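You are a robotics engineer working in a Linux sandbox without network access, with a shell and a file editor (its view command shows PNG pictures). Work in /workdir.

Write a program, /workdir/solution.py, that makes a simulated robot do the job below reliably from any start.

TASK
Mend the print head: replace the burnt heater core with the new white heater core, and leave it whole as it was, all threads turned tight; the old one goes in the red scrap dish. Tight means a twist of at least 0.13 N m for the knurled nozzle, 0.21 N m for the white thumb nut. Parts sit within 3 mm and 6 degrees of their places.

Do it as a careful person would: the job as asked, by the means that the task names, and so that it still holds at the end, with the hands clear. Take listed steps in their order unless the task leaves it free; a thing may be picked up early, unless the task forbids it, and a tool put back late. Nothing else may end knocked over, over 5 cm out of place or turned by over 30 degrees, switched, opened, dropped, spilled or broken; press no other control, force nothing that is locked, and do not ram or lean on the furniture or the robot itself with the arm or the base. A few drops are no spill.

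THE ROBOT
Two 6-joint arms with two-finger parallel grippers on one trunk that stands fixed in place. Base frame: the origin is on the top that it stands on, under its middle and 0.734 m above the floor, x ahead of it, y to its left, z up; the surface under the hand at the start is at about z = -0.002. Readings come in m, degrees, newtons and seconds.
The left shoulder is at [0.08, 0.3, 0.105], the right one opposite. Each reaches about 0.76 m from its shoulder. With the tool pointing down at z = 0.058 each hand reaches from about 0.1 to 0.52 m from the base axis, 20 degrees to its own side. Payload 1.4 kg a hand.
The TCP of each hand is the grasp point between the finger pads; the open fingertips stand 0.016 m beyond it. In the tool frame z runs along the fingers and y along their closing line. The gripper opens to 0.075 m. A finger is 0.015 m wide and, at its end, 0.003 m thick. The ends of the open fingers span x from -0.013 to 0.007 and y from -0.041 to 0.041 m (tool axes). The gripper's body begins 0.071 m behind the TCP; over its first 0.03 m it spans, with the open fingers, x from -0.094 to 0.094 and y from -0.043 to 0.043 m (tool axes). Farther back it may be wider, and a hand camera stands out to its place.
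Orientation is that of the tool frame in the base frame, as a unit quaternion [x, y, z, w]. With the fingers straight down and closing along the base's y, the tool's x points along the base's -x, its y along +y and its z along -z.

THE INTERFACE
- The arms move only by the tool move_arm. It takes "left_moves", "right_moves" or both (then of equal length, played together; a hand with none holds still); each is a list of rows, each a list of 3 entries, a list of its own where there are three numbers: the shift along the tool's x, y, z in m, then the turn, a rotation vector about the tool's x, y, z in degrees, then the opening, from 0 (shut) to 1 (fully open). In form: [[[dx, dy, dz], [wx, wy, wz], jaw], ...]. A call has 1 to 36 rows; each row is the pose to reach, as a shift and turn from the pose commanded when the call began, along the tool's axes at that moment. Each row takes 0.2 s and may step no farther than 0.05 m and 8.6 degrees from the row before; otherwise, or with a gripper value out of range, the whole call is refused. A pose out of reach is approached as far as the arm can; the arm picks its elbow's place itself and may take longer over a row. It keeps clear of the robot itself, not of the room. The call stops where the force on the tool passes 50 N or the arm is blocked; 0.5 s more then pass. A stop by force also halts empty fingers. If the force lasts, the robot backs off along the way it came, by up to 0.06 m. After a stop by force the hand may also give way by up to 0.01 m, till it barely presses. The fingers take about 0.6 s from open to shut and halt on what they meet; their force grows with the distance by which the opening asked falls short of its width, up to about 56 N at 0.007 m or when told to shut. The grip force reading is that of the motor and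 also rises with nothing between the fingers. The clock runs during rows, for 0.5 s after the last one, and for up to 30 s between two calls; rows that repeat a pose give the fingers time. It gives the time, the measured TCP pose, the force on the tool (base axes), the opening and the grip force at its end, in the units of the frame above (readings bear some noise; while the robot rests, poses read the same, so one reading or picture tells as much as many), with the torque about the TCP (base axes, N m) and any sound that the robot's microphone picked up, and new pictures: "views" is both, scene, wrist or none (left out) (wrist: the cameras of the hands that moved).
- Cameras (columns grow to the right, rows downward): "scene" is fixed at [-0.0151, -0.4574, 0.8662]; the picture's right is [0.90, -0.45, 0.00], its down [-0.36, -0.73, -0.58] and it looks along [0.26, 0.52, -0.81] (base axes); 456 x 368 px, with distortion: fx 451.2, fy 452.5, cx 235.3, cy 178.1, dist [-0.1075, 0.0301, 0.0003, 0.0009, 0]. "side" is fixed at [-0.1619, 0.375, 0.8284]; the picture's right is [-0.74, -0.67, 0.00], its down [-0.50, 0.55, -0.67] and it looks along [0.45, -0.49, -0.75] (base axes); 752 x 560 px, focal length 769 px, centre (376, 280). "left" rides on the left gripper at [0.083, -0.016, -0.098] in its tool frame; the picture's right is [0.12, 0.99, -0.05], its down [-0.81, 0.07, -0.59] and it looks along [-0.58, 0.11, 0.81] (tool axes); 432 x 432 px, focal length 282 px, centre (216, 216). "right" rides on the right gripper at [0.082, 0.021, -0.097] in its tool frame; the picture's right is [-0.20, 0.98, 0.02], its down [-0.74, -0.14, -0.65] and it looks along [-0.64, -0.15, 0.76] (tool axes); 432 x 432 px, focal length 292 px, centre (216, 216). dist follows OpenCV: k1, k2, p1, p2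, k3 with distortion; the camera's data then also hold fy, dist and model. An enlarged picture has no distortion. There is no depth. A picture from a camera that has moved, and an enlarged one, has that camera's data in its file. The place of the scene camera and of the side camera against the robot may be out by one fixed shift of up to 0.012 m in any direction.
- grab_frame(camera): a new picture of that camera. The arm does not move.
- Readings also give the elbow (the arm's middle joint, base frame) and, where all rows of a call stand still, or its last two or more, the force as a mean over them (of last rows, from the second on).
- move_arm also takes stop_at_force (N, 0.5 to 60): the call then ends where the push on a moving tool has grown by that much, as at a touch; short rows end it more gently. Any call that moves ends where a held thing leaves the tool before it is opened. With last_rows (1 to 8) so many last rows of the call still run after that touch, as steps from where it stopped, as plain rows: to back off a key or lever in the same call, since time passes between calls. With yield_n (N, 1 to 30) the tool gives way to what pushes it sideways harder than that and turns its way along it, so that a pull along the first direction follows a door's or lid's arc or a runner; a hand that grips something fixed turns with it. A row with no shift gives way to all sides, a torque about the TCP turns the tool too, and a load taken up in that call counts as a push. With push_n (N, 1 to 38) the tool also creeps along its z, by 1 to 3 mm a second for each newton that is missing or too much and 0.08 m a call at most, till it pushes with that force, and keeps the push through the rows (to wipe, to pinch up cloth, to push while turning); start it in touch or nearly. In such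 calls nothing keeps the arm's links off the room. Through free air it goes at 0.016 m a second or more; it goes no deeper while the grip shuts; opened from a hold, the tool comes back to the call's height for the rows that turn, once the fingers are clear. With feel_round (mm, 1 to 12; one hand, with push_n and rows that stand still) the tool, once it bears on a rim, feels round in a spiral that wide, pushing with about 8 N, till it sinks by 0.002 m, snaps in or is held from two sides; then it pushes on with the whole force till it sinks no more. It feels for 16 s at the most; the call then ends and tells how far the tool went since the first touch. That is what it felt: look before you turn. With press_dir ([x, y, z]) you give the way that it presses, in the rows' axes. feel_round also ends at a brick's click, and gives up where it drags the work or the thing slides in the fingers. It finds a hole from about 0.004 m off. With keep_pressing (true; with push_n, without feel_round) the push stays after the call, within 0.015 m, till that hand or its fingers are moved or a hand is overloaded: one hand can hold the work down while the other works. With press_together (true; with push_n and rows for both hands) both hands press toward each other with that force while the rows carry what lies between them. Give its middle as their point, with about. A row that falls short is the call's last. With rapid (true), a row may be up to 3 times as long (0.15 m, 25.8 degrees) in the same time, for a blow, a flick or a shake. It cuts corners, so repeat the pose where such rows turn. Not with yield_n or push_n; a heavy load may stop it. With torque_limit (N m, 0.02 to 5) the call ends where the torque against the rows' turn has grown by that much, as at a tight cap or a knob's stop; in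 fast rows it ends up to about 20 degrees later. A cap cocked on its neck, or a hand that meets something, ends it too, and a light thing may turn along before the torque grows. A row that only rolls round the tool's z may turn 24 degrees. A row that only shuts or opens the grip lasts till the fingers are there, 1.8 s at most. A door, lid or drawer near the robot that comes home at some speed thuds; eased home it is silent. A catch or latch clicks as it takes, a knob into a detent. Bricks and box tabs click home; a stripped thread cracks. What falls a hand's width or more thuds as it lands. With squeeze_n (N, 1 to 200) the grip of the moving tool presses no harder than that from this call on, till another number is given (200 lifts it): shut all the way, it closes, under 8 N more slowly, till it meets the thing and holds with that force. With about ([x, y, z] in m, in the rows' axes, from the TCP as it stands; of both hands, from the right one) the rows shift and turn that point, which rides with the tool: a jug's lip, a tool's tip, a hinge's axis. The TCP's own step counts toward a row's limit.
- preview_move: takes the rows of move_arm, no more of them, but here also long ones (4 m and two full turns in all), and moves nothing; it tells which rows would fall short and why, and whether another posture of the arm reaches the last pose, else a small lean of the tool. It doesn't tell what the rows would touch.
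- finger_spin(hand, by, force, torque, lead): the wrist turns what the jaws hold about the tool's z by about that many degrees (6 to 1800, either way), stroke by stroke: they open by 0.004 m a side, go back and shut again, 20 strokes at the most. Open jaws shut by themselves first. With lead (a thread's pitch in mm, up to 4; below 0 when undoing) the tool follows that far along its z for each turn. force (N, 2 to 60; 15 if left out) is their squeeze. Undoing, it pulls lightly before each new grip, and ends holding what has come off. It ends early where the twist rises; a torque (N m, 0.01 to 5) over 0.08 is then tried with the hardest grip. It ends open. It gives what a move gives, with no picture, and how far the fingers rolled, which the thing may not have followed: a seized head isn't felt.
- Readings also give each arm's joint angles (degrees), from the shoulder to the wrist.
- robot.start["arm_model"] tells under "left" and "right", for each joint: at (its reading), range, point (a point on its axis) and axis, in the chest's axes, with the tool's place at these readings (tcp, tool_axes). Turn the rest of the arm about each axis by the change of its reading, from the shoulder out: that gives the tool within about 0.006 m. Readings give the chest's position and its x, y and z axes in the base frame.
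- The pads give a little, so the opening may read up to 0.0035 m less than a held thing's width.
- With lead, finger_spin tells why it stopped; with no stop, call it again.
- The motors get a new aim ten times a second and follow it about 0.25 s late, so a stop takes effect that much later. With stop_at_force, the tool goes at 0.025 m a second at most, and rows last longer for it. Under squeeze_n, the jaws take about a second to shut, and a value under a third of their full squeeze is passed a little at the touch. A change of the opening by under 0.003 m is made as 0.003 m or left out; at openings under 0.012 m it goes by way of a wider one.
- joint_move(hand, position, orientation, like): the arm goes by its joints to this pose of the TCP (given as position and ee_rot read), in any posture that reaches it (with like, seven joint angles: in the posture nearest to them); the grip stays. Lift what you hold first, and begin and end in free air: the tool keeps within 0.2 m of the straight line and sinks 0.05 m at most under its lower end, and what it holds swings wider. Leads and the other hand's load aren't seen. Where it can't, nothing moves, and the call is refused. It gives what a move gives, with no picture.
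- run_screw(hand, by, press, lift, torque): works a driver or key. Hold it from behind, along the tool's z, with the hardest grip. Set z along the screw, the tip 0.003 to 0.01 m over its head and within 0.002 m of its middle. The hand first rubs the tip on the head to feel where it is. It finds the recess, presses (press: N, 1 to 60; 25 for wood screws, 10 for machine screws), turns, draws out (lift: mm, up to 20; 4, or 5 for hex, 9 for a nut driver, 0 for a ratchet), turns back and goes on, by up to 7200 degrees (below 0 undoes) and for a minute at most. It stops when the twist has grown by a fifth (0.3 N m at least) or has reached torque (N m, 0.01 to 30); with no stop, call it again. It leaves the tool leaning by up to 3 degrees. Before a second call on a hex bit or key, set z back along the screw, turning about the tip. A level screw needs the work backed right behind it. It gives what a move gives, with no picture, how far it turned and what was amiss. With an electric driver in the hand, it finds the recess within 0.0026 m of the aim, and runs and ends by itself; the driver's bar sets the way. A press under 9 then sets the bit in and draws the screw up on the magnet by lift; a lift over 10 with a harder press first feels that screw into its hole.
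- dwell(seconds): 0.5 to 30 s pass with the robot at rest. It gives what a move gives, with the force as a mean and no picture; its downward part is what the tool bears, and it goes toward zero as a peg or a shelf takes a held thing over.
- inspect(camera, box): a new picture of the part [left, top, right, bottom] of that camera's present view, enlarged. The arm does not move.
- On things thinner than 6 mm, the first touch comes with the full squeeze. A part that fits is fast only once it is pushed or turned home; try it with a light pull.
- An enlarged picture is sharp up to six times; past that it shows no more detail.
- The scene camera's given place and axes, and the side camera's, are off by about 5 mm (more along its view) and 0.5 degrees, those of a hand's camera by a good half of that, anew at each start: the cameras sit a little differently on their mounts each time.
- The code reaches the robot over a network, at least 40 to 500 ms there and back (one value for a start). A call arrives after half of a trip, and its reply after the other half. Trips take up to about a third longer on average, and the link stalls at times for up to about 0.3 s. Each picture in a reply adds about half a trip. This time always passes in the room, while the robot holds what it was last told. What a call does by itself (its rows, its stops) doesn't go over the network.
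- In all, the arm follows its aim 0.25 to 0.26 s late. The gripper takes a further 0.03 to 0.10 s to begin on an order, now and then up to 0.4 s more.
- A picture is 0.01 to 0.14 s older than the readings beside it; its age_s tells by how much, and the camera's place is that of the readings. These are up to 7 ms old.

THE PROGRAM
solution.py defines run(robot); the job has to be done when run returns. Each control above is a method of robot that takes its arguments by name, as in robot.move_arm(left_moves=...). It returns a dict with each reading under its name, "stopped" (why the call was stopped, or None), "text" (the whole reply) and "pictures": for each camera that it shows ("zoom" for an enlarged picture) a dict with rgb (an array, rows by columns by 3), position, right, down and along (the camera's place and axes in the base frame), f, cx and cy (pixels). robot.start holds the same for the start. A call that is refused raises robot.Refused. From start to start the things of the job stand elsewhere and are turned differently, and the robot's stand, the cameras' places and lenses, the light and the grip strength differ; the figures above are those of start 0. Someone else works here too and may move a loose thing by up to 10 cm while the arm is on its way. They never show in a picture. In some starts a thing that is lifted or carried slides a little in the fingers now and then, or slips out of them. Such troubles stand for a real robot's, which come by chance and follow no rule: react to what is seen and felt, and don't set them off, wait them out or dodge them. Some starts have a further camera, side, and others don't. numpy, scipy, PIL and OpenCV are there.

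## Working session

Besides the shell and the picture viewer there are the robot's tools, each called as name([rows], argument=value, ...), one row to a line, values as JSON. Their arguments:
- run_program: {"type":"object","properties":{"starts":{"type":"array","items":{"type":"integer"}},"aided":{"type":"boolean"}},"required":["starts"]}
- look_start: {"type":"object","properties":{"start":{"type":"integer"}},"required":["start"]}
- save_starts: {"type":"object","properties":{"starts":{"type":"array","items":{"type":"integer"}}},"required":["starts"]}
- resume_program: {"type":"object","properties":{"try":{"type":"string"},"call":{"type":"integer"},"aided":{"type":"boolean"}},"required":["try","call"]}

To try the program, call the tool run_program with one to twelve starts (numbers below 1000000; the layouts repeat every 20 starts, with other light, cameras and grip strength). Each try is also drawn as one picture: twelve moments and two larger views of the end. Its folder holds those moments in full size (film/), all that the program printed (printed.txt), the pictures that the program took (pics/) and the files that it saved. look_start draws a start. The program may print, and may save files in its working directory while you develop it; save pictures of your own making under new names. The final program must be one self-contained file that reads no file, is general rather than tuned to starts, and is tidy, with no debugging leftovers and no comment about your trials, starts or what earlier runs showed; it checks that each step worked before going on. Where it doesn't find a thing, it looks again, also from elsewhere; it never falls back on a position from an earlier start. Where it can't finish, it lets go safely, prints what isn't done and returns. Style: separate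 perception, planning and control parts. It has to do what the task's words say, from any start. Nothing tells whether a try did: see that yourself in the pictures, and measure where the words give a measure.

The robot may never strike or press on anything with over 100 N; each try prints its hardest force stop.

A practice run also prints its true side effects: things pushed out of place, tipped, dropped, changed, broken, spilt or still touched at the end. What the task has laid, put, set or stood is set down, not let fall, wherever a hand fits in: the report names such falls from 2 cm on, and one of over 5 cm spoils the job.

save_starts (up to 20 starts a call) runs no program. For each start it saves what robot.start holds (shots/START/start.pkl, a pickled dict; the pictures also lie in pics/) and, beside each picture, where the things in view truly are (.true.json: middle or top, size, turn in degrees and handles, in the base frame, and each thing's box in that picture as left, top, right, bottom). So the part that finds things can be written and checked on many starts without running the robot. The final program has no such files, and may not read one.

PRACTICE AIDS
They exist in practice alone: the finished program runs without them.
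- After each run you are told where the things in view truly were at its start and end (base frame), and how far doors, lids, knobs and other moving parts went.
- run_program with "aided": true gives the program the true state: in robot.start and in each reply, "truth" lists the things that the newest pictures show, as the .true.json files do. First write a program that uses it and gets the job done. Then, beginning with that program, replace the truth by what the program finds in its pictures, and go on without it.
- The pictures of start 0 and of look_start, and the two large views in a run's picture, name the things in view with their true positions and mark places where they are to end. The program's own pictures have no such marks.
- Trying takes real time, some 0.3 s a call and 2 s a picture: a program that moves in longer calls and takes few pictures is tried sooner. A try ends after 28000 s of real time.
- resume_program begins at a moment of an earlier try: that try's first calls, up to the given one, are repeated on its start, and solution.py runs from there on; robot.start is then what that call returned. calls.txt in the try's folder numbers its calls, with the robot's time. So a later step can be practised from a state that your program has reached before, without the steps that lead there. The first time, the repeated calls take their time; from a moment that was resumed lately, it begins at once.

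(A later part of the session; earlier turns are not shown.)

```bash
cd /workdir && wc -l src/* && cat src/60_worker.py
```

```text
   95 src/10_geometry.py
   50 src/20_models.py
   74 src/21_shapes.py
   58 src/25_world.py
  215 src/30_tracker.py
   98 src/35_spotting.py
  197 src/38_eye.py
  121 src/40_kin.py
  209 src/45_plan.py
  145 src/50_arm.py
  354 src/60_worker.py
  117 src/70_job.py
 1733 total
# ======================================================================================
# Control: the skills of the arm that does the work
# ======================================================================================

class Worker:
    LIGHT, FIRM, HARDEST = 12, 40, 200  # squeezes; under the light one the fingers slip on a seated thread

    def __init__(self, eye):
        self.eye, self.arm, self.world = eye, eye.arm, eye.world
        self.plan = Planner(self.arm.chain, self.world)
        self.drags = [0.05]  # the twist that the wrist's own friction shows

    # ---- Looking round

    def study_head(self):
        """Calibrates the camera and the arm from close views all round the head."""
        arm, eye = self.arm, self.eye
        arm.grip(60)
        arm.come_down(self.plan.viewpoint(0, 55))
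        mounted, good = eye.calibrate_mount(), 0
        if not eye.study_head(self.world.head, [10, 10, 10, 2, 2, 3, 4], (40, 30, 20, 12, 8, 5, 3, 3), 25):
            raise Trouble('the head is not to be seen from close by')
        for roll in (50, 100, 0, -50, -100):
            arm.move(self.plan.viewpoint(roll, 25), shake=1.0)
            if mounted < 0.8:
                mounted = max(mounted, eye.calibrate_mount())
            good += eye.study_head(self.world.head, [5, 5, 5, 1.5, 1.5, 1.5, 0.5], (24, 16, 10, 6, 3, 3))
        log('misses', arm.chain.misses.round(1).tolist())  # DEV
        if mounted < 0.45 or good < 3:
            raise Trouble('the hand camera could not be calibrated')

    def survey(self, lost=None):
        """Maps the bench from aloft, and finds the dish and the lost part."""
        arm, eye, world = self.arm, self.eye, self.world
        arm.rise()
        arm.grip(0)
        pictures = []
        for view in self.plan.lookouts():
            arm.look_out(*view)
            pictures.append(eye.shoot_bench())
            if lost and lost not in world.loose:
                eye.search_part(pictures[-1], lost)
        dish = find_dish(pictures, eye.bench, world.level())
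        if dish is None:
            raise Trouble('the dish is not to be found')
        world.dish = dish
        self.plan.map = BenchMap(pictures, arm.chain.points[0], world)
        if lost and lost not in world.loose:
            raise Trouble(f'the {lost} is not to be found')

    # ---- Moving and gripping

    def travel(self, pose, jaw=None):
        """Goes up, over and down to the pose; the fingers go to jaw once they are up."""
        arm, jaw = self.arm, self.arm.jaw if jaw is None else jaw
        if arm.is_aloft():
            arm.come_down(up(max(0.0, self.world.top()[2] + 60 - pose[2, 3])) @ pose)
        poses, jaws, arm.trim = [arm.goal], None, np.zeros(6)
        for corner in self.plan.route(arm.goal, pose, max(jaw, arm.opening)):
            poses += line(poses[-1], corner, 22) + [corner]
            jaws = jaws or [arm.jaw] * len(poses) + [jaw]
        arm.follow(poses, jaws)
        if norm(arm.lag()[:3]) > 12:
            raise Trouble('something is in the way of the hand')
        if self.world.held and not self.feels(self.world.held):
            raise Trouble(f'the {self.world.held} slipped out of the fingers')

    def feels(self, name):
        """Whether the fingers stand as far apart as the part is wide; the cover is soft."""
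        width = HANDLING[name].width * self.world.width
        return (0.4 * width if name == 'cover' else width - 3.5) < self.arm.opening < width + 2.5

    def close_on(self, name, squeeze):
        self.arm.grip(0, squeeze_n=squeeze)
        if not self.feels(name):
            raise Trouble(f'the fingers missed the {name}')

    def carry(self, name, pose):
        """Notes that the part, at this pose, now goes with the hand."""
        world = self.world
        world.seated.pop(name, None)
        world.loose.pop(name, None)
        world.held, world.hold = name, inv(self.arm.pose()) @ pose
        world.hold[1, 3] = 0

    def let_go(self, name, lift):
        self.arm.grip(self.plan.jaw(name))
        self.world.held = None
        self.arm.move(up(lift) @ self.arm.goal, 8)

    def back_off(self):
        """After trouble: keeps hold only of a part that is free, and lifts the hand clear."""
        arm, world = self.arm, self.world
        if not (world.held and self.feels(world.held)):
            world.held = None
            arm.grip(arm.opening + 8)
        arm.relax()
        if world.head is not None:
            arm.move(up(max(0.0, world.top()[2] + 50 - arm.goal[2, 3])) @ arm.goal, 8)

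    # ---- On the bench

    def fetch(self, name):
        """Finds the loose part, again and again on the way down, and picks it up."""
        arm, eye, world = self.arm, self.eye, self.world
        if name not in world.loose:
            self.survey(name)
        tool = self.plan.grasp_on_bench(name)
        grasp = inv(world.loose[name]) @ tool
        self.travel(up(50) @ tool, self.plan.jaw(name))
        for reach, height in ((45, 25), (12, 0), (5, 0), (5, 0)):
            expected = world.loose.pop(name)
            seen = eye.see_loose(name, expected, reach)
            if seen is None:
                raise Trouble(f'the {name} is not where it was')
            world.loose[name] = seen
            if norm(gap(seen, expected)[:3]) > 20:
                raise Trouble(f'the {name} has been moved')
            log('fetch', seen[:3, 3], 'level', world.level(), 'miss', gap(seen @ grasp, arm.pose()))  # DEV
            if norm(gap(seen @ grasp, arm.pose())[:3]) < 1.2:
                break
            arm.settle(up(height) @ seen @ grasp, 1 + height)
        self.close_on(name, HANDLING[name].squeeze)
        self.carry(name, world.loose[name])
        arm.move(up(25) @ arm.goal, 6)
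        eye.see_held()

    def set_down(self, tool):
        """Lowers the held part toward the tool pose until it stands, and lets go."""
        arm, world = self.arm, self.world
        name = world.held
        arm.move(up(12) @ tool)
        free = arm.lag()[2]
        for height in range(4, -20, -4):
            arm.move(up(height) @ tool, 3)
            if arm.lag()[2] - free > 2.5:
                break
        else:
            raise Trouble(f'nothing bears the {name} where it was to stand')
        log('set down', name, gap(arm.pose(), tool))  # DEV
        if gap(arm.pose(), tool)[2] > 8:
            raise Trouble(f'something lies where the {name} was to stand')
        arm.relax()
        pose = arm.pose() @ world.hold
        world.loose[name] = frame(pose[:3, 3], (0, 0, heading(pose[:3, 0])))
        self.let_go(name, 25)

    def park(self):
        """Stands the held part on a free spot of the bench."""
        world, taken = self.world, []
        for _ in range(4):
            tool = self.plan.setting_down(self.plan.parking_spots(taken))
            taken.append((tool @ world.hold)[:3, 3])
            self.travel(up(110) @ tool)
            if self.eye.spot_shows(bare_wood, taken[-1], 25):
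                return self.set_down(tool)
        raise Trouble(f'there is no free spot for the {world.held}')

    def scrap(self):
        """Stands the held part in the dish."""
        world = self.world
        for _ in range(3):
            away = np.r_[world.dish - world.top()[:2], 0]
            middle = np.r_[world.dish, world.level() + 4]
            tool = self.plan.setting_down([(0, middle), (5, middle + 8 * away / norm(away))], 'dish')
            self.travel(up(110) @ tool)
            if self.eye.spot_shows(red_things, middle, 27):
                return self.set_down(tool)
            self.survey()
        raise Trouble('the dish is not to be found')

    # ---- On the head

    def reach_seated(self, name, grasp):
        """Brings the open fingers round the seated part; grasp is the tool's pose if it sits fully home."""
        self.travel(up(self.plan.lift(name) + 8) @ grasp, self.plan.jaw(name))
        self.eye.locate()
        self.arm.move(up(8) @ grasp, 8)
        self.line_up(name, grasp)

    def line_up(self, name, grasp):
        for _ in range(3):
            tool = up(self.eye.see_seated(name)) @ grasp
            miss = norm(gap(self.arm.pose(), tool)[:3])
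            log('line up', name, self.world.seated[name], gap(self.arm.pose(), tool), 'bias', self.arm.bias)  # DEV
            if miss > 1:
                self.arm.settle(tool, 1)
            if miss < 2.5:
                self.arm.goal = tool
                return
        raise Trouble(f'the fingers do not line up with the {name}')

    def turn(self, name, angle, rise=0.0, press=0.0):
        """Turns the gripped part about its stud, as far as the arm can follow and the fingers hold."""
        axis, count, poses = self.world.seat(name), int(abs(angle) / 15.1) + 1, []
        for t in np.arange(1, count + 1) / count:
            pose = up(rise * t) @ axis @ spin(angle * t) @ inv(axis) @ self.arm.goal
            if poses and not self.arm.chain.reaches(pose):
                break
            poses.append(pose)
        with suppress(Slip):
            self.arm.follow([up(-press) @ pose for pose in poses] + poses[-1:])

    def turn_back(self, name, roll, lean):
        """Lets go of the threaded part, and brings the open fingers round it again at another roll."""
        arm, pose = self.arm, up(self.world.seated[name]) @ self.world.seat(name)
        now = arm.chain.roll(arm.goal)
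        arc = [self.plan.pinch_on(name, up(12) @ pose, r, lean)
               for r in np.linspace(now, roll, int(abs(roll - now) / 22) + 2)]
        poses = [arm.goal] * 2 + line(arm.goal, arc[0], 15) + arc[1:] + arc[-1:] * 2
        arm.follow(poses + [up(-6) @ arc[-1], up(-12) @ arc[-1]], [arm.jaw, self.plan.jaw(name)])

    def comes_free(self):
        """Pulls lightly on the gripped part, and leaves it lifted if it follows."""
        arm, tool, height = self.arm, self.arm.goal, self.arm.pose()[2, 3]
        for pull, least in ((7, 1.0), (15, 6.0)):
            arm.move(up(pull) @ tool, 8)
            log('pull', pull, arm.pose()[2, 3] - height)  # DEV
            if arm.pose()[2, 3] - height < least:
                arm.goal = tool
                return False
        return True

    def unscrew(self, name):
        world, (roll, lean) = self.world, self.plan.stroke(name)
        grasp = self.plan.pinch_on(name, world.seat(name), -roll, lean)
        self.reach_seated(name, grasp)
        first = world.seated[name]
        for _ in range(int(2600 / roll)):
            self.close_on(name, self.HARDEST if world.seated[name] < first + 0.3 else HANDLING[name].squeeze)
            hold = inv(self.arm.pose()) @ up(world.seated[name]) @ world.seat(name)
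            self.turn(name, 2 * roll, THREADS[name].pitch * roll / 180)
            if self.comes_free():
                return self.carry(name, self.arm.pose() @ hold)
            self.turn_back(name, -roll, lean)
            self.drags.append(self.arm.twist())
            self.line_up(name, grasp)
        raise Trouble(f'the {name} does not come off its thread')

    def pull_off(self, name):
        arm, world = self.arm, self.world
        self.reach_seated(name, self.plan.grasp_on_head(name))
        self.close_on(name, self.FIRM)
        tool, hold = arm.goal, inv(arm.pose()) @ up(world.seated[name]) @ world.seat(name)
        for pull in range(8, 75, 6):
            arm.move(up(pull) @ tool, 4)
            log('pull', pull, gap(arm.pose(), tool), arm.force, arm.opening)  # DEV
            if gap(arm.pose(), tool)[2] > self.plan.lift(name) - 5:
                self.carry(name, arm.pose() @ hold)
                return arm.grip(0, squeeze_n=HANDLING[name].squeeze)
        raise Trouble(f'the {name} does not come off')

    def take_off(self, name):
        (self.unscrew if name in THREADS else self.pull_off)(name)
        if not self.feels(name):
            raise Trouble(f'the {name} slipped out of the fingers')
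        self.arm.move(up(12) @ self.arm.goal, 6)
        self.eye.see_held()

    def slide_on(self, tool, start, end):
        """Lowers the held part from start to end above the tool pose, stirring it where it catches."""
        arm = self.arm
        for height in np.linspace(start - 9, end - 5, int((start - end) / 7) + 2):
            arm.move(up(height) @ tool, 2.5)
            for radius in (1.5, 3, 4.5, None):
                log('slide', height, gap(arm.pose(), tool), arm.force)  # DEV
                if gap(arm.pose(), tool)[2] < max(height + 3.5, end + 1.8):
                    break
                if radius is None:
                    raise Trouble(f'the {self.world.held} does not go on')
                ring = lathe([(radius, height - radius)], sides=8)
                arm.follow([frame(shift) @ tool for shift in ring] + [up(height - radius) @ tool])
        return gap(arm.pose(), tool)[2]

    def put_on(self, name):
        """Puts the held part on its seat, and a threaded one on the start of its thread."""
        arm, eye, world = self.arm, self.eye, self.world
        seat, lift = self.plan.seating(name), self.plan.lift(name)
        self.travel(up(lift + 8) @ seat @ inv(world.hold))
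        for _ in range(4):
            eye.locate()
            eye.see_held()
            tool = seat @ inv(world.hold)
            log('hover', gap(arm.pose(), up(lift) @ tool), 'bias', arm.bias)  # DEV
            if norm(gap(arm.pose(), up(lift) @ tool)[:3] * [1, 1, 0.3]) < 0.7:
                break
            arm.settle(up(lift) @ tool, 0.6)
        height = self.slide_on(tool, lift, THREADS[name].rest if name in THREADS else 0.0)
        arm.goal = up(height) @ tool
        if name in THREADS:
            self.turn(name, -105 - arm.chain.roll(tool), press=4)
        arm.relax()
        self.let_go(name, 0)
        world.seated[name] = height
        eye.see_seated(name)

    def press_home(self, name):
        """Presses on top of the part with the fingertips until it snaps in."""
        arm, world = self.arm, self.world
        grasp = self.plan.grasp_on_head(name)
        tall = np.ptp(world.corners(name, np.eye(4))[:, 2]) - HANDLING[name].tip * world.height
        touch = up(tall + world.seated[name]) @ grasp
        self.travel(up(8) @ touch, 14 * world.width)
        self.eye.locate()
        arm.settle(up(3) @ touch)
        arm.move(touch)
        for force in range(6, 39, 4):
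            arm.push(force)
            log('push', force, arm.lag(), arm.force)  # DEV
            if 'snap' in arm.text or norm(arm.lag()[:2]) > 5:
                break
        arm.push(0)
        arm.move(up(10) @ touch)
        arm.grip(self.plan.jaw(name))
        self.eye.see_seated(name)

    def tighten(self, name, least_roll):
        """Turns the gripped part on by small steps, until the twist is well over what is asked, for
        friction shows in it, or the fingers slip.  True if the part is tight."""
        arm, least = self.arm, THREADS[name].twist
        twists, best, start = [0.0], 0.0, arm.chain.roll(arm.goal)
        while best < least + 0.17 and arm.chain.roll(arm.goal) > max(least_roll + 10, start - 100):
            self.turn(name, -np.clip((least + 0.17 - twists[-1]) / 0.02, 3, 8))
            twists.append(arm.twist() - np.median(self.drags))
            log('tighten', arm.chain.roll(arm.goal), twists[-1], arm.torque, arm.lag(), arm.force)  # DEV
            best = max(best, np.mean(twists[-2:]))
            if len(twists) > 5 and max(twists[-2:]) < 0.06:
                return False
        return best > least + 0.05

    def screw_down(self, name):
        """Runs the part down with a grip that slips once it is seated, then tightens it."""
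        arm, world, (roll, lean) = self.arm, self.world, self.plan.stroke(name)
        grasp = self.plan.pinch_on(name, world.seat(name), roll, lean)
        self.reach_seated(name, grasp)
        lead, heights, snug = THREADS[name].pitch * roll / 180, [np.inf] * 2, False
        for _ in range(int(3000 / roll)):
            heights.append(world.seated[name])
            if snug or heights[-3] - heights[-1] < lead / 2:
                self.close_on(name, self.HARDEST)
                if self.tighten(name, -roll):
                    self.let_go(name, 12)
                    return self.eye.see_seated(name)
                heights, snug = [np.inf] * 2, False
            else:
                self.close_on(name, self.LIGHT)
                self.turn(name, -2 * roll, -lead, press=4 * (heights[-1] > THREADS[name].rest - 2))
                snug = arm.twist() - np.median(self.drags) > 0.07
                log('run down', arm.twist(), np.median(self.drags), arm.torque, arm.lag())  # DEV
            self.turn_back(name, roll, lean)
            self.line_up(name, grasp)
        raise Trouble(f'the {name} does not get tight')
```

```bash
cd /workdir && cat src/70_job.py src/25_world.py
```

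```text
# ======================================================================================
# The job
# ======================================================================================

class Job:
    """The steps of the repair.  Each goes by what is known to be so, and so can be tried again."""

    def __init__(self, robot):
        self.robot = robot
        self.eyes = [Eye(Arm(robot, side)) for side in ('right', 'left')]
        self.worker = None

    def steps(self):
        yield 'find the print head', self.find_head, ()
        yield 'study the print head', self.study_head, ()
        yield 'find the dish and the new core', self.survey, ()
        for name in ('nut', 'duct', 'cover', 'nozzle'):
            yield f'take off the {name}', self.remove, (name,)
        yield 'put the old core in the dish', self.scrap, ('old core',)
        for name in ('new core', 'nozzle', 'cover', 'duct', 'nut'):
            yield f'fit the {name}', self.install, (name,)

    def find_head(self):
        """The arms look out over the bench between them, first the one that the pictures of the start
        suggest; the arm that is nearer to the head gets the work."""
        hints = [guess[:3, 3] for data in self.robot.start['pictures'].values()
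                 for guess in head_guesses(Picture(data, COLOURS['wood']), World().scale())]
        eyes = sorted(self.eyes, key=lambda eye: sum(map(eye.arm.chain.distance, hints)))
        for eye in eyes:
            eye.arm.rise()
            eye.arm.grip(0)
            eye.arm.look_out(eye.arm.chain.home[0], -10, 0)
        for eye, other in zip(eyes, eyes[::-1]):
            for bearing, wrist in ((eye.arm.chain.home[0], 114), (35, -114), (65, -114), (60, 114), (35, 114)):
                eye.arm.look_out(bearing, -10, wrist)
                eye.search_head()
                if eye.views and other.arm.chain.distance(eye.world.top()) + 50 < eye.arm.chain.distance(eye.world.top()):
                    break
            else:
                if eye.views:
                    self.worker = Worker(eye)
                    return
            eye.arm.look_out(20, -10, 114)
        raise Trouble('the print head is not to be found')

    def study_head(self):
        self.worker.arm.rise()
        self.worker.study_head()

    def survey(self):
        self.worker.survey('new core')

    def remove(self, name):
        worker, world = self.worker, self.worker.world
        if name in world.seated:
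            worker.take_off(name)
        if world.held != name and name not in world.loose:
            worker.fetch(name)
        if world.held == name:
            worker.park()

    def scrap(self, name):
        worker, world = self.worker, self.worker.world
        if name in world.seated:
            worker.take_off(name)
        if world.held != name:
            worker.fetch(name)
        worker.scrap()

    def install(self, name):
        worker, world = self.worker, self.worker.world
        if name not in world.seated:
            if world.held != name:
                worker.fetch(name)
            worker.put_on(name)
        if name in THREADS:
            worker.screw_down(name)
        elif name == 'cover':
            worker.press_home(name)
        if world.seated[name] > 1.8:
            worker.take_off(name)
            raise Trouble(f'the {name} does not go home')

    def attempt(self, action, arguments):
        for tries_left in range(4, -1, -1):
            try:
                return action(*arguments)
            except (Trouble, self.robot.Refused):
                log('TROUBLE', sys.exc_info()[1], [f.name for f in traceback.extract_tb(sys.exc_info()[2])][1:])  # DEV
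                if not tries_left:
                    raise
                if self.worker:
                    self.worker.back_off()

    def withdraw(self):
        """Sets down what the hand still holds and lifts it clear."""
        if self.worker:
            self.worker.back_off()
            if self.worker.world.held:
                self.worker.park()
            self.worker.arm.rise()


def run(robot):
    job = Job(robot)
    steps = list(job.steps())
    try:
        while steps:
            log('STEP', steps[0][0]); checkpoint(job, str(13 - len(steps)))  # DEV
            job.attempt(*steps[0][1:])
            del steps[0]
    except (Trouble, robot.Refused) as trouble:
        print(f"Stopped: {trouble}.  Not done: {'; '.join(step[0] for step in steps)}.")
    try:
        job.attempt(job.withdraw, ())
    except (Trouble, robot.Refused) as trouble:
        print(f'The hand could not be cleared: {trouble}.')
# Per part: the width across the grip, the fingertips' height above its foot, the lift that frees
# it from its seat, the squeeze (N) to carry it with, and the tilts at which it can come to rest.
Handling = namedtuple('Handling', 'width tip entry squeeze tilts')
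HANDLING = {'nut': Handling(21.5, 4.5, 9.5, 30, (0, 50, 90, 180)),
            'duct': Handling(46, 1.5, 24, 30, (0, 180)),
            'cover': Handling(27, 7, 28.5, 4, (0, 96, 180)),
            'nozzle': Handling(15.5, 2.3, 6.5, 30, (0, 90)),
            'old core': Handling(19.8, 3, 18.5, 30, (0, 90)),
            'new core': Handling(19.8, 3, 18.5, 30, (0, 90))}

# Per threaded part: its pitch, how high above its seat it rests before the thread takes, and the
# least twist (N m) at which it is tight.
Thread = namedtuple('Thread', 'pitch rest twist')
THREADS = {'nut': Thread(0.8, 5.5, 0.21), 'nozzle': Thread(1.0, 3.5, 0.13)}


class World:
    """What one arm knows of the work, in the frame of its own calibration."""

    def __init__(self):
        self.head, self.width, self.height = None, 0.96, 1.0
        self.seated = dict.fromkeys(('old core', 'nozzle', 'cover', 'duct', 'nut'), 0.0)  # height over the seat
        self.loose = {}                    # poses of the parts that lie about
        self.lost = {}                     # where the parts that went missing were last
        self.held, self.hold = None, None  # the part in the hand, and its pose in the tool
        self.dish = None                   # the middle of the dish

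    def scale(self, taller=0.0):
        return np.diag([self.width, self.width, self.height * (1 + taller / 100), 1])

    def level(self):
        """The height of the bench."""
        return self.head[2, 3] - 1

    def on_head(self, points):
        return apply(self.head @ self.scale(), points)

    def top(self):
        return self.on_head((15, 0, 105))

    def seat(self, name):
        return self.head @ frame(apply(self.scale(), SEATS[name]))

    def corners(self, name, pose):
        return apply(pose @ self.scale(), np.vstack([solid.points for solid in SHAPES[name]]))

    def middle(self, name, pose):
        corners = self.corners(name, pose)
        return (corners.min(0) + corners.max(0)) / 2

    def resting_poses(self, name, place):
        """All the ways in which the part may lie on the bench with its middle over the place."""
        poses = [spin(yaw) @ frame(turn=(0, slant, 0)) for slant in HANDLING[name].tilts
                 for yaw in range(0, 360, 15 if name == 'duct' or slant % 180 else 360)]
        return [frame((*(place[:2] - self.middle(name, pose)[:2]), self.level() - self.corners(name, pose)[:, 2].min()))
                @ pose for pose in poses]
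```

```bash
cd /workdir && cat src/38_eye.py src/45_plan.py
```

```text
class Eye:
    """The hand camera of one arm; it keeps that arm's World up to date."""

    PIVOT = frame((15, 0, 60))
    SHADE = 190.0  # things this near the camera lie in the hand's shade

    def __init__(self, arm):
        self.arm, self.world = arm, World()
        self.wood = COLOURS['wood']
        self.wide = Picture(arm.robot.start['pictures'][arm.side], self.wood)
        self.mount = inv(arm.read) @ self.wide.pose
        self.views, self.wood_samples = [], []
        self.bench = square_grid(arm.chain.points[0], 640, 2.5).astype(np.float32)

    def shoot(self, points=None, margin=8.0):
        """A picture, enlarged about the points if they are given."""
        arm, wide = self.arm, self.wide
        camera = arm.pose() @ self.mount
        if points is None:
            data = arm.robot.grab_frame(camera=arm.side)['pictures'][arm.side]
        else:
            local = apply(inv(camera), np.atleast_2d(points))
            pixels = wide.project(local)
            half = np.ptp(pixels, axis=0).max() / 2 + margin * wide.f / max(local[:, 2].min(), 10)
            half = int(np.clip(half, wide.size[0] / 12, wide.size.min() / 2))
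            middle = np.clip((pixels.min(0) + pixels.max(0)) / 2, half, wide.size - half).astype(int)
            box = np.r_[middle - half, middle + half].tolist()
            data = arm.robot.inspect(camera=arm.side, box=box)['pictures']['zoom']
        picture = Picture(data, self.wood)
        picture.pose = camera
        picture.clear = ~picture.silhouette(solids_at(self.hand(self.mount)), 5)
        return picture

    def hand(self, mount):
        """The fingers and what they hold, as poses in the camera."""
        world = self.world
        poses = {name: inv(mount) @ frame((0, side * self.arm.opening / 2, 0)) for name, side in FINGERS.items()}
        if world.held:
            poses[world.held] = inv(mount) @ world.hold @ world.scale()
        return poses

    def scene(self, picture, head, taller=0.0):
        """The head at this pose, the parts on it and the hand, as poses in the camera."""
        head = inv(picture.pose) @ head @ self.world.scale(taller)
        parts = {name: head @ frame(SEATS[name]) @ up(rise / self.world.height)
                 for name, rise in self.world.seated.items()}
        return {'head': head, **parts, **self.hand(self.mount)}

    def calibrate_mount(self):
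        """Finds how the camera sits on the hand from the fingers' outlines; gives the share that was met."""
        tips = apply(self.arm.pose(), [(0, 35, 16), (0, -35, 16), (0, 0, -20)])
        for points, spread, reaches in ((None, 2.5, (20, 14, 10, 6, 3, 3)), (tips, 0.5, (6, 3, 3))):
            x, share = fit(self.shoot(points), lambda x: self.hand(nudge(self.mount, x)), list(FINGERS),
                           [spread] * 3 + [spread / 14] * 3, reaches)
            log('mount', x, share)  # DEV
            if share < 0.4:
                break
            self.mount = nudge(self.mount, x)
        return share

    def see_head(self, head, spread, reaches, margin=8.0):
        """Fits the head near the given pose: the picture, the pose, its added height in % and the fit's share."""
        box = [(x, y, z) for x in (-30, 55) for y in (-28, 30) for z in (10, 100)]
        picture = self.shoot(apply(head @ self.world.scale(), box), margin)

        def placed(x):
            return nudge(head @ self.PIVOT, x) @ inv(self.PIVOT)

        x, share = fit(picture, lambda x: self.scene(picture, placed(x), x[6]),
                       ['head', *(name for name in self.world.seated if name not in THREADS)], spread, reaches)
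        log('head', share, x)  # DEV
        return picture, placed(x), x[6], share

    def study_head(self, head, spread, reaches, margin=8.0):
        """Takes a view of the head into the calibration, if the head is there."""
        world = self.world
        picture, head, taller, share = self.see_head(head, spread, reaches, margin)
        if share < 0.55:
            return False
        local = inv(picture.pose) @ head
        local[:3, 3] /= world.width
        self.views.append((self.arm.q.copy(), local))
        shape = world.height * (1 + taller / 100) / world.width
        world.head, world.width = calibrate(self.arm.chain, self.views, self.mount, self.PIVOT)
        world.height = shape * world.width
        self.arm.forget_bias()
        log('cal', self.arm.chain.offset, self.arm.chain.sag, world.width * 100, world.height * 100, world.head[:3, 3])  # DEV
        return True

    def search_head(self):
        """Looks for the head in a wide picture, and learns the wood's colour from around it."""
        picture = self.shoot()
        taller = 8 / (1 + 2 * len(self.views))
        for guess in head_guesses(picture, self.world.scale())[:2]:
            if self.study_head(guess, [20, 20, 25, 3, 3, 12, taller], (40, 28, 20, 12, 8, 5, 3, 3), 35):
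                pixels = picture.pixels(apply(guess, lathe([(100, 0), (135, 0), (170, 0)], (10, 0))))
                u, v = pixels[picture.holds(pixels)].astype(int).T
                self.wood_samples.extend(picture.rgb[v, u][picture.clear[v, u]] + 1.0)
                sums = np.sum(self.wood_samples, axis=1, keepdims=True)
                self.wood = np.median(self.wood_samples / sums, axis=0) * np.median(sums)
                return

    def locate(self):
        """Finds the tool's true pose from the head's outlines; gives the picture."""
        for spread, reaches in ((3, (16, 10, 6, 3, 3)), (8, (36, 24, 16, 10, 6, 3, 3))):
            picture, seen, _, share = self.see_head(self.world.head, [spread] * 3 + [spread / 4] * 3 + [0.01], reaches)
            if share > 0.5:
                picture.pose = self.world.head @ inv(seen) @ picture.pose
                self.arm.correct(picture.pose @ inv(self.mount))
                return picture
        raise Trouble('the head is not to be seen where it was')

    def fit_part(self, picture, name, pose, spread, reaches, axes=np.eye(4), squash=0.0):
        """Refines a part's pose; spread tells how far it may shift and turn in the given axes, squash
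        how much it is flattened along their y.  Gives the pose and how sure it is, from 0 to 1, that
        the part is there."""
        others, view, across = self.scene(picture, self.world.head), inv(picture.pose), (inv(pose) @ axes)[:, 1]
        scale = (np.eye(4) - squash * np.outer(across, across)) @ self.world.scale()

        def placed(x):
            return nudge(pose, np.r_[axes[:3, :3] @ x[:3], axes[:3, :3] @ x[3:]])

        def poses(x):
            return {**others, name: view @ placed(x) @ scale}

        if norm(apply(view, pose[:3, 3])) < self.SHADE:
            learn_shade(picture, poses(np.zeros(6)), name)
        x, share = fit(picture, poses, [name], spread, reaches)
        alike = resemblance(picture, poses(x), name)
        log('fit', name, share, alike, x, round(tilt(pose)))  # DEV
        return placed(x), np.sqrt(share * max(alike, 0))

    def see_loose(self, name, poses, reach):
        """Looks for a part within reach of any of the poses; gives its pose and how sure that is."""
        world, guesses = self.world, []
        picture = self.shoot(world.corners(name, poses[0]), reach + 8)
        view = inv(picture.pose)
        for pose in poses:
            edges = outline(picture, solids_at({name: view @ pose @ world.scale()}), [name])
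            if edges is not None and reach > 10:
                shift = slide(picture, edges, reach * picture.f / (view @ pose)[2, 3])
                pose = frame(picture.on_level(picture.pixels(pose[:3, 3]) + shift, pose[2, 3]) - pose[:3, 3]) @ pose
            guesses.append((resemblance(picture, {name: view @ pose @ world.scale()}, name), pose))
        best_of_tilt = {round(tilt(pose)): pose for _, pose in sorted(guesses, key=lambda guess: guess[0])}
        fits = [self.fit_part(picture, name, pose, [4, 4, 2, 0.01, 0.01, 8 if name == 'duct' or slant % 180 else 0.01],
                              (20, 12, 8, 4, 3)) for slant, pose in best_of_tilt.items()]
        return max(fits, key=lambda found: found[1])

    def search_part(self, picture, name):
        """Looks closer at the spots of a wide picture that might be the part; True if one is."""
        world = self.world
        for place in part_guesses(picture, name, self.bench, world.level())[:3]:
            log('guess', place)  # DEV
            if all(norm(place - world.middle(*other)[:2]) > 15 for other in world.loose.items()):
                pose, sure = self.see_loose(name, world.resting_poses(name, place), 25)
                if sure > 0.62:
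                    world.loose[name] = pose
                    return True
        return False

    def see_held(self):
        """Finds how the part sits in the fingers."""
        world, name, tool = self.world, self.world.held, self.arm.pose()
        picture = self.shoot(world.corners(name, tool @ world.hold), 14)
        picture.clear[:] = True
        squash = max(0.0, 0.98 - self.arm.opening / (HANDLING[name].width * world.width)) * (name == 'cover')
        spread = [1.5, 0.3, 0.8, 0.3, 2, 2 if name == 'duct' else 0.01]
        pose, sure = self.fit_part(picture, name, tool @ world.hold, spread, (20, 12, 8, 4, 3), tool, squash)
        if sure < 0.4:
            raise Trouble(f'the {name} does not sit well in the fingers')
        world.hold = inv(tool) @ pose

    def see_seated(self, name):
        """Looks at the head and measures how high above its seat the part sits."""
        world, picture = self.world, self.locate()
        seat = world.seat(name)
        pose, sure = self.fit_part(picture, name, up(world.seated[name]) @ seat,
                                   [0.1, 0.1, 3, 0.2, 0.2, 0.2], (10, 6, 4, 3))
        if sure < 0.35:
            raise Trouble(f'the {name} is not to be seen on the head')
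        world.seated[name] = pose[2, 3] - seat[2, 3]
        return world.seated[name]

    def shoot_bench(self):
        """A wide picture in which the head, being known, counts as not seen."""
        picture = self.shoot()
        picture.clear &= ~picture.silhouette(solids_at(self.scene(picture, self.world.head)), 2)
        return picture

    def spot_shows(self, mask_of, spot, radius):
        """Whether a new picture shows the kind of surface that mask_of picks all round the spot."""
        picture, grid = self.shoot(), square_grid(spot, radius, 2)
        seen = (picture.from_above(picture.clear, grid, spot[2]) > 0.9) & (norm(grid - spot[:2], axis=2) < radius)
        log('spot', seen.mean(), picture.from_above(mask_of(picture), grid, spot[2])[seen].mean())  # DEV
        return seen.mean() < 0.1 or picture.from_above(mask_of(picture), grid, spot[2])[seen].mean() > 0.85


# ======================================================================================
# Planning: free space, grasps and paths
# ======================================================================================

class BenchMap:
    """The room above the bench, but for the head and the dish: space is free where a picture shows
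    bare wood through it, and where it is hardly seen but lies over free space."""

    CELL, LAYER, LAYERS = 5.0, 12.0, 28

    def __init__(self, pictures, centre, world):
        self.grid, self.level = square_grid(centre, 680, self.CELL), world.level()
        masks = [np.dstack([picture.clear, bare_wood(picture)]) for picture in pictures]
        local = apply(inv(world.head @ world.scale()), np.dstack([self.grid, np.zeros(self.grid.shape[:2])]))
        known = (abs(local[..., :2] - [10, 12]) < [72, 55]).all(2) | (norm(self.grid - world.dish, axis=2) < 60)
        free, rooms = known, []
        for height in self.level + self.LAYER * np.arange(self.LAYERS):
            seen, bare = np.moveaxis(sum(picture.from_above(mask, self.grid, height) > 0.9
                                         for picture, mask in zip(pictures, masks)), 2, 0)
            free = known | (bare > 0) | (free & (seen < 3))
            rooms.append(self.CELL * (distance_transform_edt(free) - distance_transform_edt(~free)))
        self.rooms = np.array(rooms, np.int16)

    def room(self, points):
        """How far each point is, on its level, from space that is not known to be free."""
        cells = np.clip(((points[..., :2] - self.grid[0, 0]) / self.CELL).round().astype(int), 0, len(self.grid) - 1)
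        layers = np.clip((points[..., 2] - self.level) // self.LAYER, 0, self.LAYERS - 1).astype(int)
        return self.rooms[layers, cells[..., 0], cells[..., 1]]


def hand_points(jaw):
    """Points on the outside of the hand, in the tool frame."""
    finger = [(6, 3, 16), (-5, 3, 16), (-20, 4, -2), (6, 8, -12), (-34, 4, -16), (-47, 4, -31), (6, 21, -42)]
    fingers = [(x, side * (jaw / 2 + y), z) for x, y, z in finger for side in (-1, 1)]
    body = [(x, y, z) for x in np.linspace(-94, 100, 10) for y in (-45, -15, 15, 45)
            for z in (-56 if x < 0 else -71, -125)]
    wrist = [(x, y, z) for x in (-85, -5) for y in (-40, 40) for z in (-170, -220)]
    return np.array(fingers + body + wrist)


class Planner:
    """Chooses where and how the hand goes."""

    LEANS = (0, 5, 10, 15, 20, 28, 36)
    ROLLS = np.arange(-105, 106, 15)

    def __init__(self, chain, world):
        self.chain, self.world, self.map = chain, world, None

    def jaw(self, name):
        """The opening with which to go round a part."""
        return HANDLING[name].width * self.world.width + 14

    def distance_to_things(self, points, but=None):
        """How far the points are from the head, the dish and the loose parts."""
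        world = self.world
        local = apply(inv(world.head @ world.scale()), points)
        boxes = [((-62, 2, 0), (82, 26, 7)), ((-40, -34, 0), (60, 62, 13)), ((-26, -24, 0), (52, 53, 54)),
                 ((-23, -23, 0), (51, 25, 105))]
        distances = [norm(local - np.clip(local, low, high), axis=-1) for low, high in boxes]
        posts = [(world.dish, 55, 25)] if but != 'dish' else []
        for name, pose in world.loose.items():
            if name != but:
                corners = world.corners(name, pose)
                middle, radius = cv2.minEnclosingCircle(corners[:, :2].astype(np.float32))
                posts.append((middle, radius, corners[:, 2].max() - world.level()))
        for middle, radius, height in posts:
            distances.append(np.maximum(norm(points[..., :2] - middle, axis=-1) - radius,
                                        points[..., 2] - world.level() - height))
        return np.min(distances, axis=0)

    def crowding(self, pose, jaw, but=None):
        """A cost that grows as the hand at this pose comes near anything but the thing named."""
        points = apply(pose, hand_points(jaw))
        cost = norm(np.clip(25 - self.map.room(points[points[:, 2] > self.world.level() + 25]), 0, 45)) / 3
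        if but != 'head':
            cost += 3 * norm(np.clip(14 - self.distance_to_things(points, but), 0, 14))
        return cost

    def lookouts(self):
        """The views from aloft (see Arm.look_out) that cover the bench around and behind the head."""
        top = self.world.top()
        head = self.chain.inward * self.chain.bearing(top)
        far = np.clip((self.chain.distance(top) - 240) / 4.5, 5, 25)
        return ([(bearing, -25, 114) for bearing in (-35, 0, 35, 65) if abs(bearing - head) < 70]
                + [(min(head + 10, 55), far, 114), (head - 10, far, -114)]
                + [(bearing, -25, -114) for bearing in (65, 35, 0) if abs(bearing - head) < 50])

    def viewpoint(self, roll, height):
        """A tool pose this high above the head from which the camera sees all of it."""
        top = self.world.top()
        bearing, short = self.chain.bearing(top), max(0.0, 0.4 * (self.chain.distance(top) - 340))
        return pinch(top + apply(spin(bearing), (-short, 0, height)), bearing + roll)

    def pinch_on(self, name, pose, roll, lean):
        """The tool's pose for gripping the upright part."""
        tip = HANDLING[name].tip * self.world.height + 5 * np.sin(np.radians(lean))
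        return pinch(pose[:3, 3] + [0, 0, tip], self.chain.bearing(pose[:3, 3]) + roll, lean)

    def lift(self, name):
        """How far above its seat a part is clear of the head."""
        return HANDLING[name].entry * self.world.height + 5

    def best(self, options):
        """Of the options (cost, poses) the first pose of the cheapest whose poses are all in reach."""
        for _, poses in sorted(options, key=lambda option: option[0]):
            if all(self.chain.reaches(pose) for pose in poses):
                log('best cost', _, 'lean', 180 - tilt(poses[0]), 'q', self.chain.posture(poses[0]))  # DEV
                return poses[0]
        raise Trouble('a place is out of reach')

    def grasps(self, name, pose, leans=LEANS):
        """The ways (cost, tool pose) to grip the upright part.  Straight ones are cheapest; the duct
        is gripped across its arm, best with its ear toward the camera."""
        ways = []
        for roll in self.ROLLS:
            off = abs(wrap(self.chain.bearing(pose[:3, 3]) + roll - heading(-pose[:3, 0]))) * (name == 'duct')
            if not 47 < off < 133:
                ways += [(0.5 * lean + 0.03 * abs(roll) + 0.1 * off, self.pinch_on(name, pose, roll, lean))
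                         for lean in leans]
        return ways

    def grasp_on_head(self, name):
        lift = up(self.lift(name))
        return self.best([(cost + 0.3 * self.crowding(tool, self.jaw(name), 'head'), [tool, lift @ tool])
                          for cost, tool in self.grasps(name, self.world.seat(name))])

    def stroke(self, name):
        """How far to roll either way, and how far to lean, for turning a threaded part."""
        raised, strokes = up(self.lift(name)) @ self.world.seat(name), []
        for lean in self.LEANS:
            roll = 0
            while roll <= 105 and all(self.chain.reaches(self.pinch_on(name, raised, way * roll, lean))
                                      for way in (-1, 1)):
                roll += 15
            strokes.append((roll - 15, lean))
            if roll > 105:
                break
        roll, lean = max(strokes, key=lambda stroke: stroke[0] - 2 * stroke[1])
        if roll < 30:
            raise Trouble(f'the {name} is out of reach')
        log('stroke', name, strokes, roll, lean)  # DEV
        return roll, lean

    def turns(self, pose):
        """The tool poses, one for each roll, that put the held part there at whatever turn."""
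        back = inv(self.world.hold)
        now = self.chain.roll(pose @ back)
        return [nudge(pose, [0, 0, 0, 0, 0, roll - now]) @ back for roll in self.ROLLS]

    def grasp_on_bench(self, name):
        """A grasp of the loose part with which it can also be put on its seat."""
        pose, lift = self.world.loose[name], up(self.lift(name))
        least = self.stroke(name)[1] if name in THREADS else 180 - tilt(self.grasp_on_head(name))
        options = []
        for cost, tool in self.grasps(name, pose, [lean for lean in self.LEANS if lean > least - 1]):
            seated = [lift @ self.world.seat(name) @ inv(pose) @ tool] if name == 'duct' else []
            options.append((cost + self.crowding(tool, self.jaw(name), name), [tool, up(20) @ tool, *seated]))
        return self.best(options)

    def seating(self, name):
        """The pose on its seat to which to bring the held part; a round part may stand at any turn."""
        seat, options = self.world.seat(name), []
        if name == 'duct':
            return seat
        for tool in self.turns(seat):
            roll = self.chain.roll(tool)
            cost = -roll if name in THREADS else 0.1 * abs(roll) + self.crowding(tool, self.jaw(name), 'head')
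            options.append((cost, [tool, up(self.lift(name) - 5) @ tool]))
        return self.best(options) @ self.world.hold

    def setting_down(self, spots, but=None):
        """The tool pose that stands the held part on the best of the spots (cost, place)."""
        world = self.world
        return self.best([(cost + 0.05 * abs(roll) + self.crowding(tool, self.jaw(world.held), but),
                           [tool, up(30) @ tool])
                          for cost, place in spots
                          for roll, tool in zip(self.ROLLS, self.turns(frame(place)))])

    def parking_spots(self, avoid):
        """Free spots (cost, place) of the bench near the head, away from the places to avoid."""
        world = self.world
        places = square_grid(world.top(), 300, 15).reshape(-1, 2)
        places = np.c_[places, np.full(len(places), world.level())]
        need = 62 if world.held == 'duct' else 30
        room = np.minimum(self.map.room(places), self.distance_to_things(places))
        for place in avoid:
            room = np.minimum(room, norm(places - place, axis=1) - 20)
        reach = norm(places[:, :2] - self.chain.points[0, :2], axis=1)
        away = norm(places[:, :2] - world.top()[:2], axis=1)
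        cost = (0.08 * abs(away - 150) + 0.5 * np.maximum(abs(reach - 280) - 80, 0)
                + 0.4 * np.maximum(need + 25 - room, 0) + 4 * np.maximum(need - room, 0)
                + 0.3 * np.maximum(110 - self.map.room(places + [0, 0, 90]), 0))
        return [(cost[i], places[i]) for i in np.argsort(cost)[:12] if room[i] > 0.6 * need]

    def route(self, start, end, jaw):
        """Poses from start up, over and down to end, clear of the head and of tall things."""
        chain = self.chain
        turn = chain.roll(end) - chain.roll(start) + wrap(chain.bearing(end[:3, 3]) - chain.bearing(start[:3, 3]))
        step, routes = np.r_[end[:2, 3] - start[:2, 3], 0, 0, 0, turn], []
        for extra in (0, 60, 130, 200):
            height = max(self.world.top()[2] + 38 + extra, end[2, 3])
            first, last = up(height - start[2, 3]) @ start, up(height - end[2, 3]) @ end
            cost = max(self.crowding(nudge(first, step * t), jaw, 'head') for t in np.linspace(0, 1, 9))
            routes.append((cost + 0.25 * extra, [first, nudge(first, step / 2), last, end]))
        log('route', [round(r[0]) for r in routes])  # DEV
        return min(routes, key=lambda route: route[0])[1]
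```

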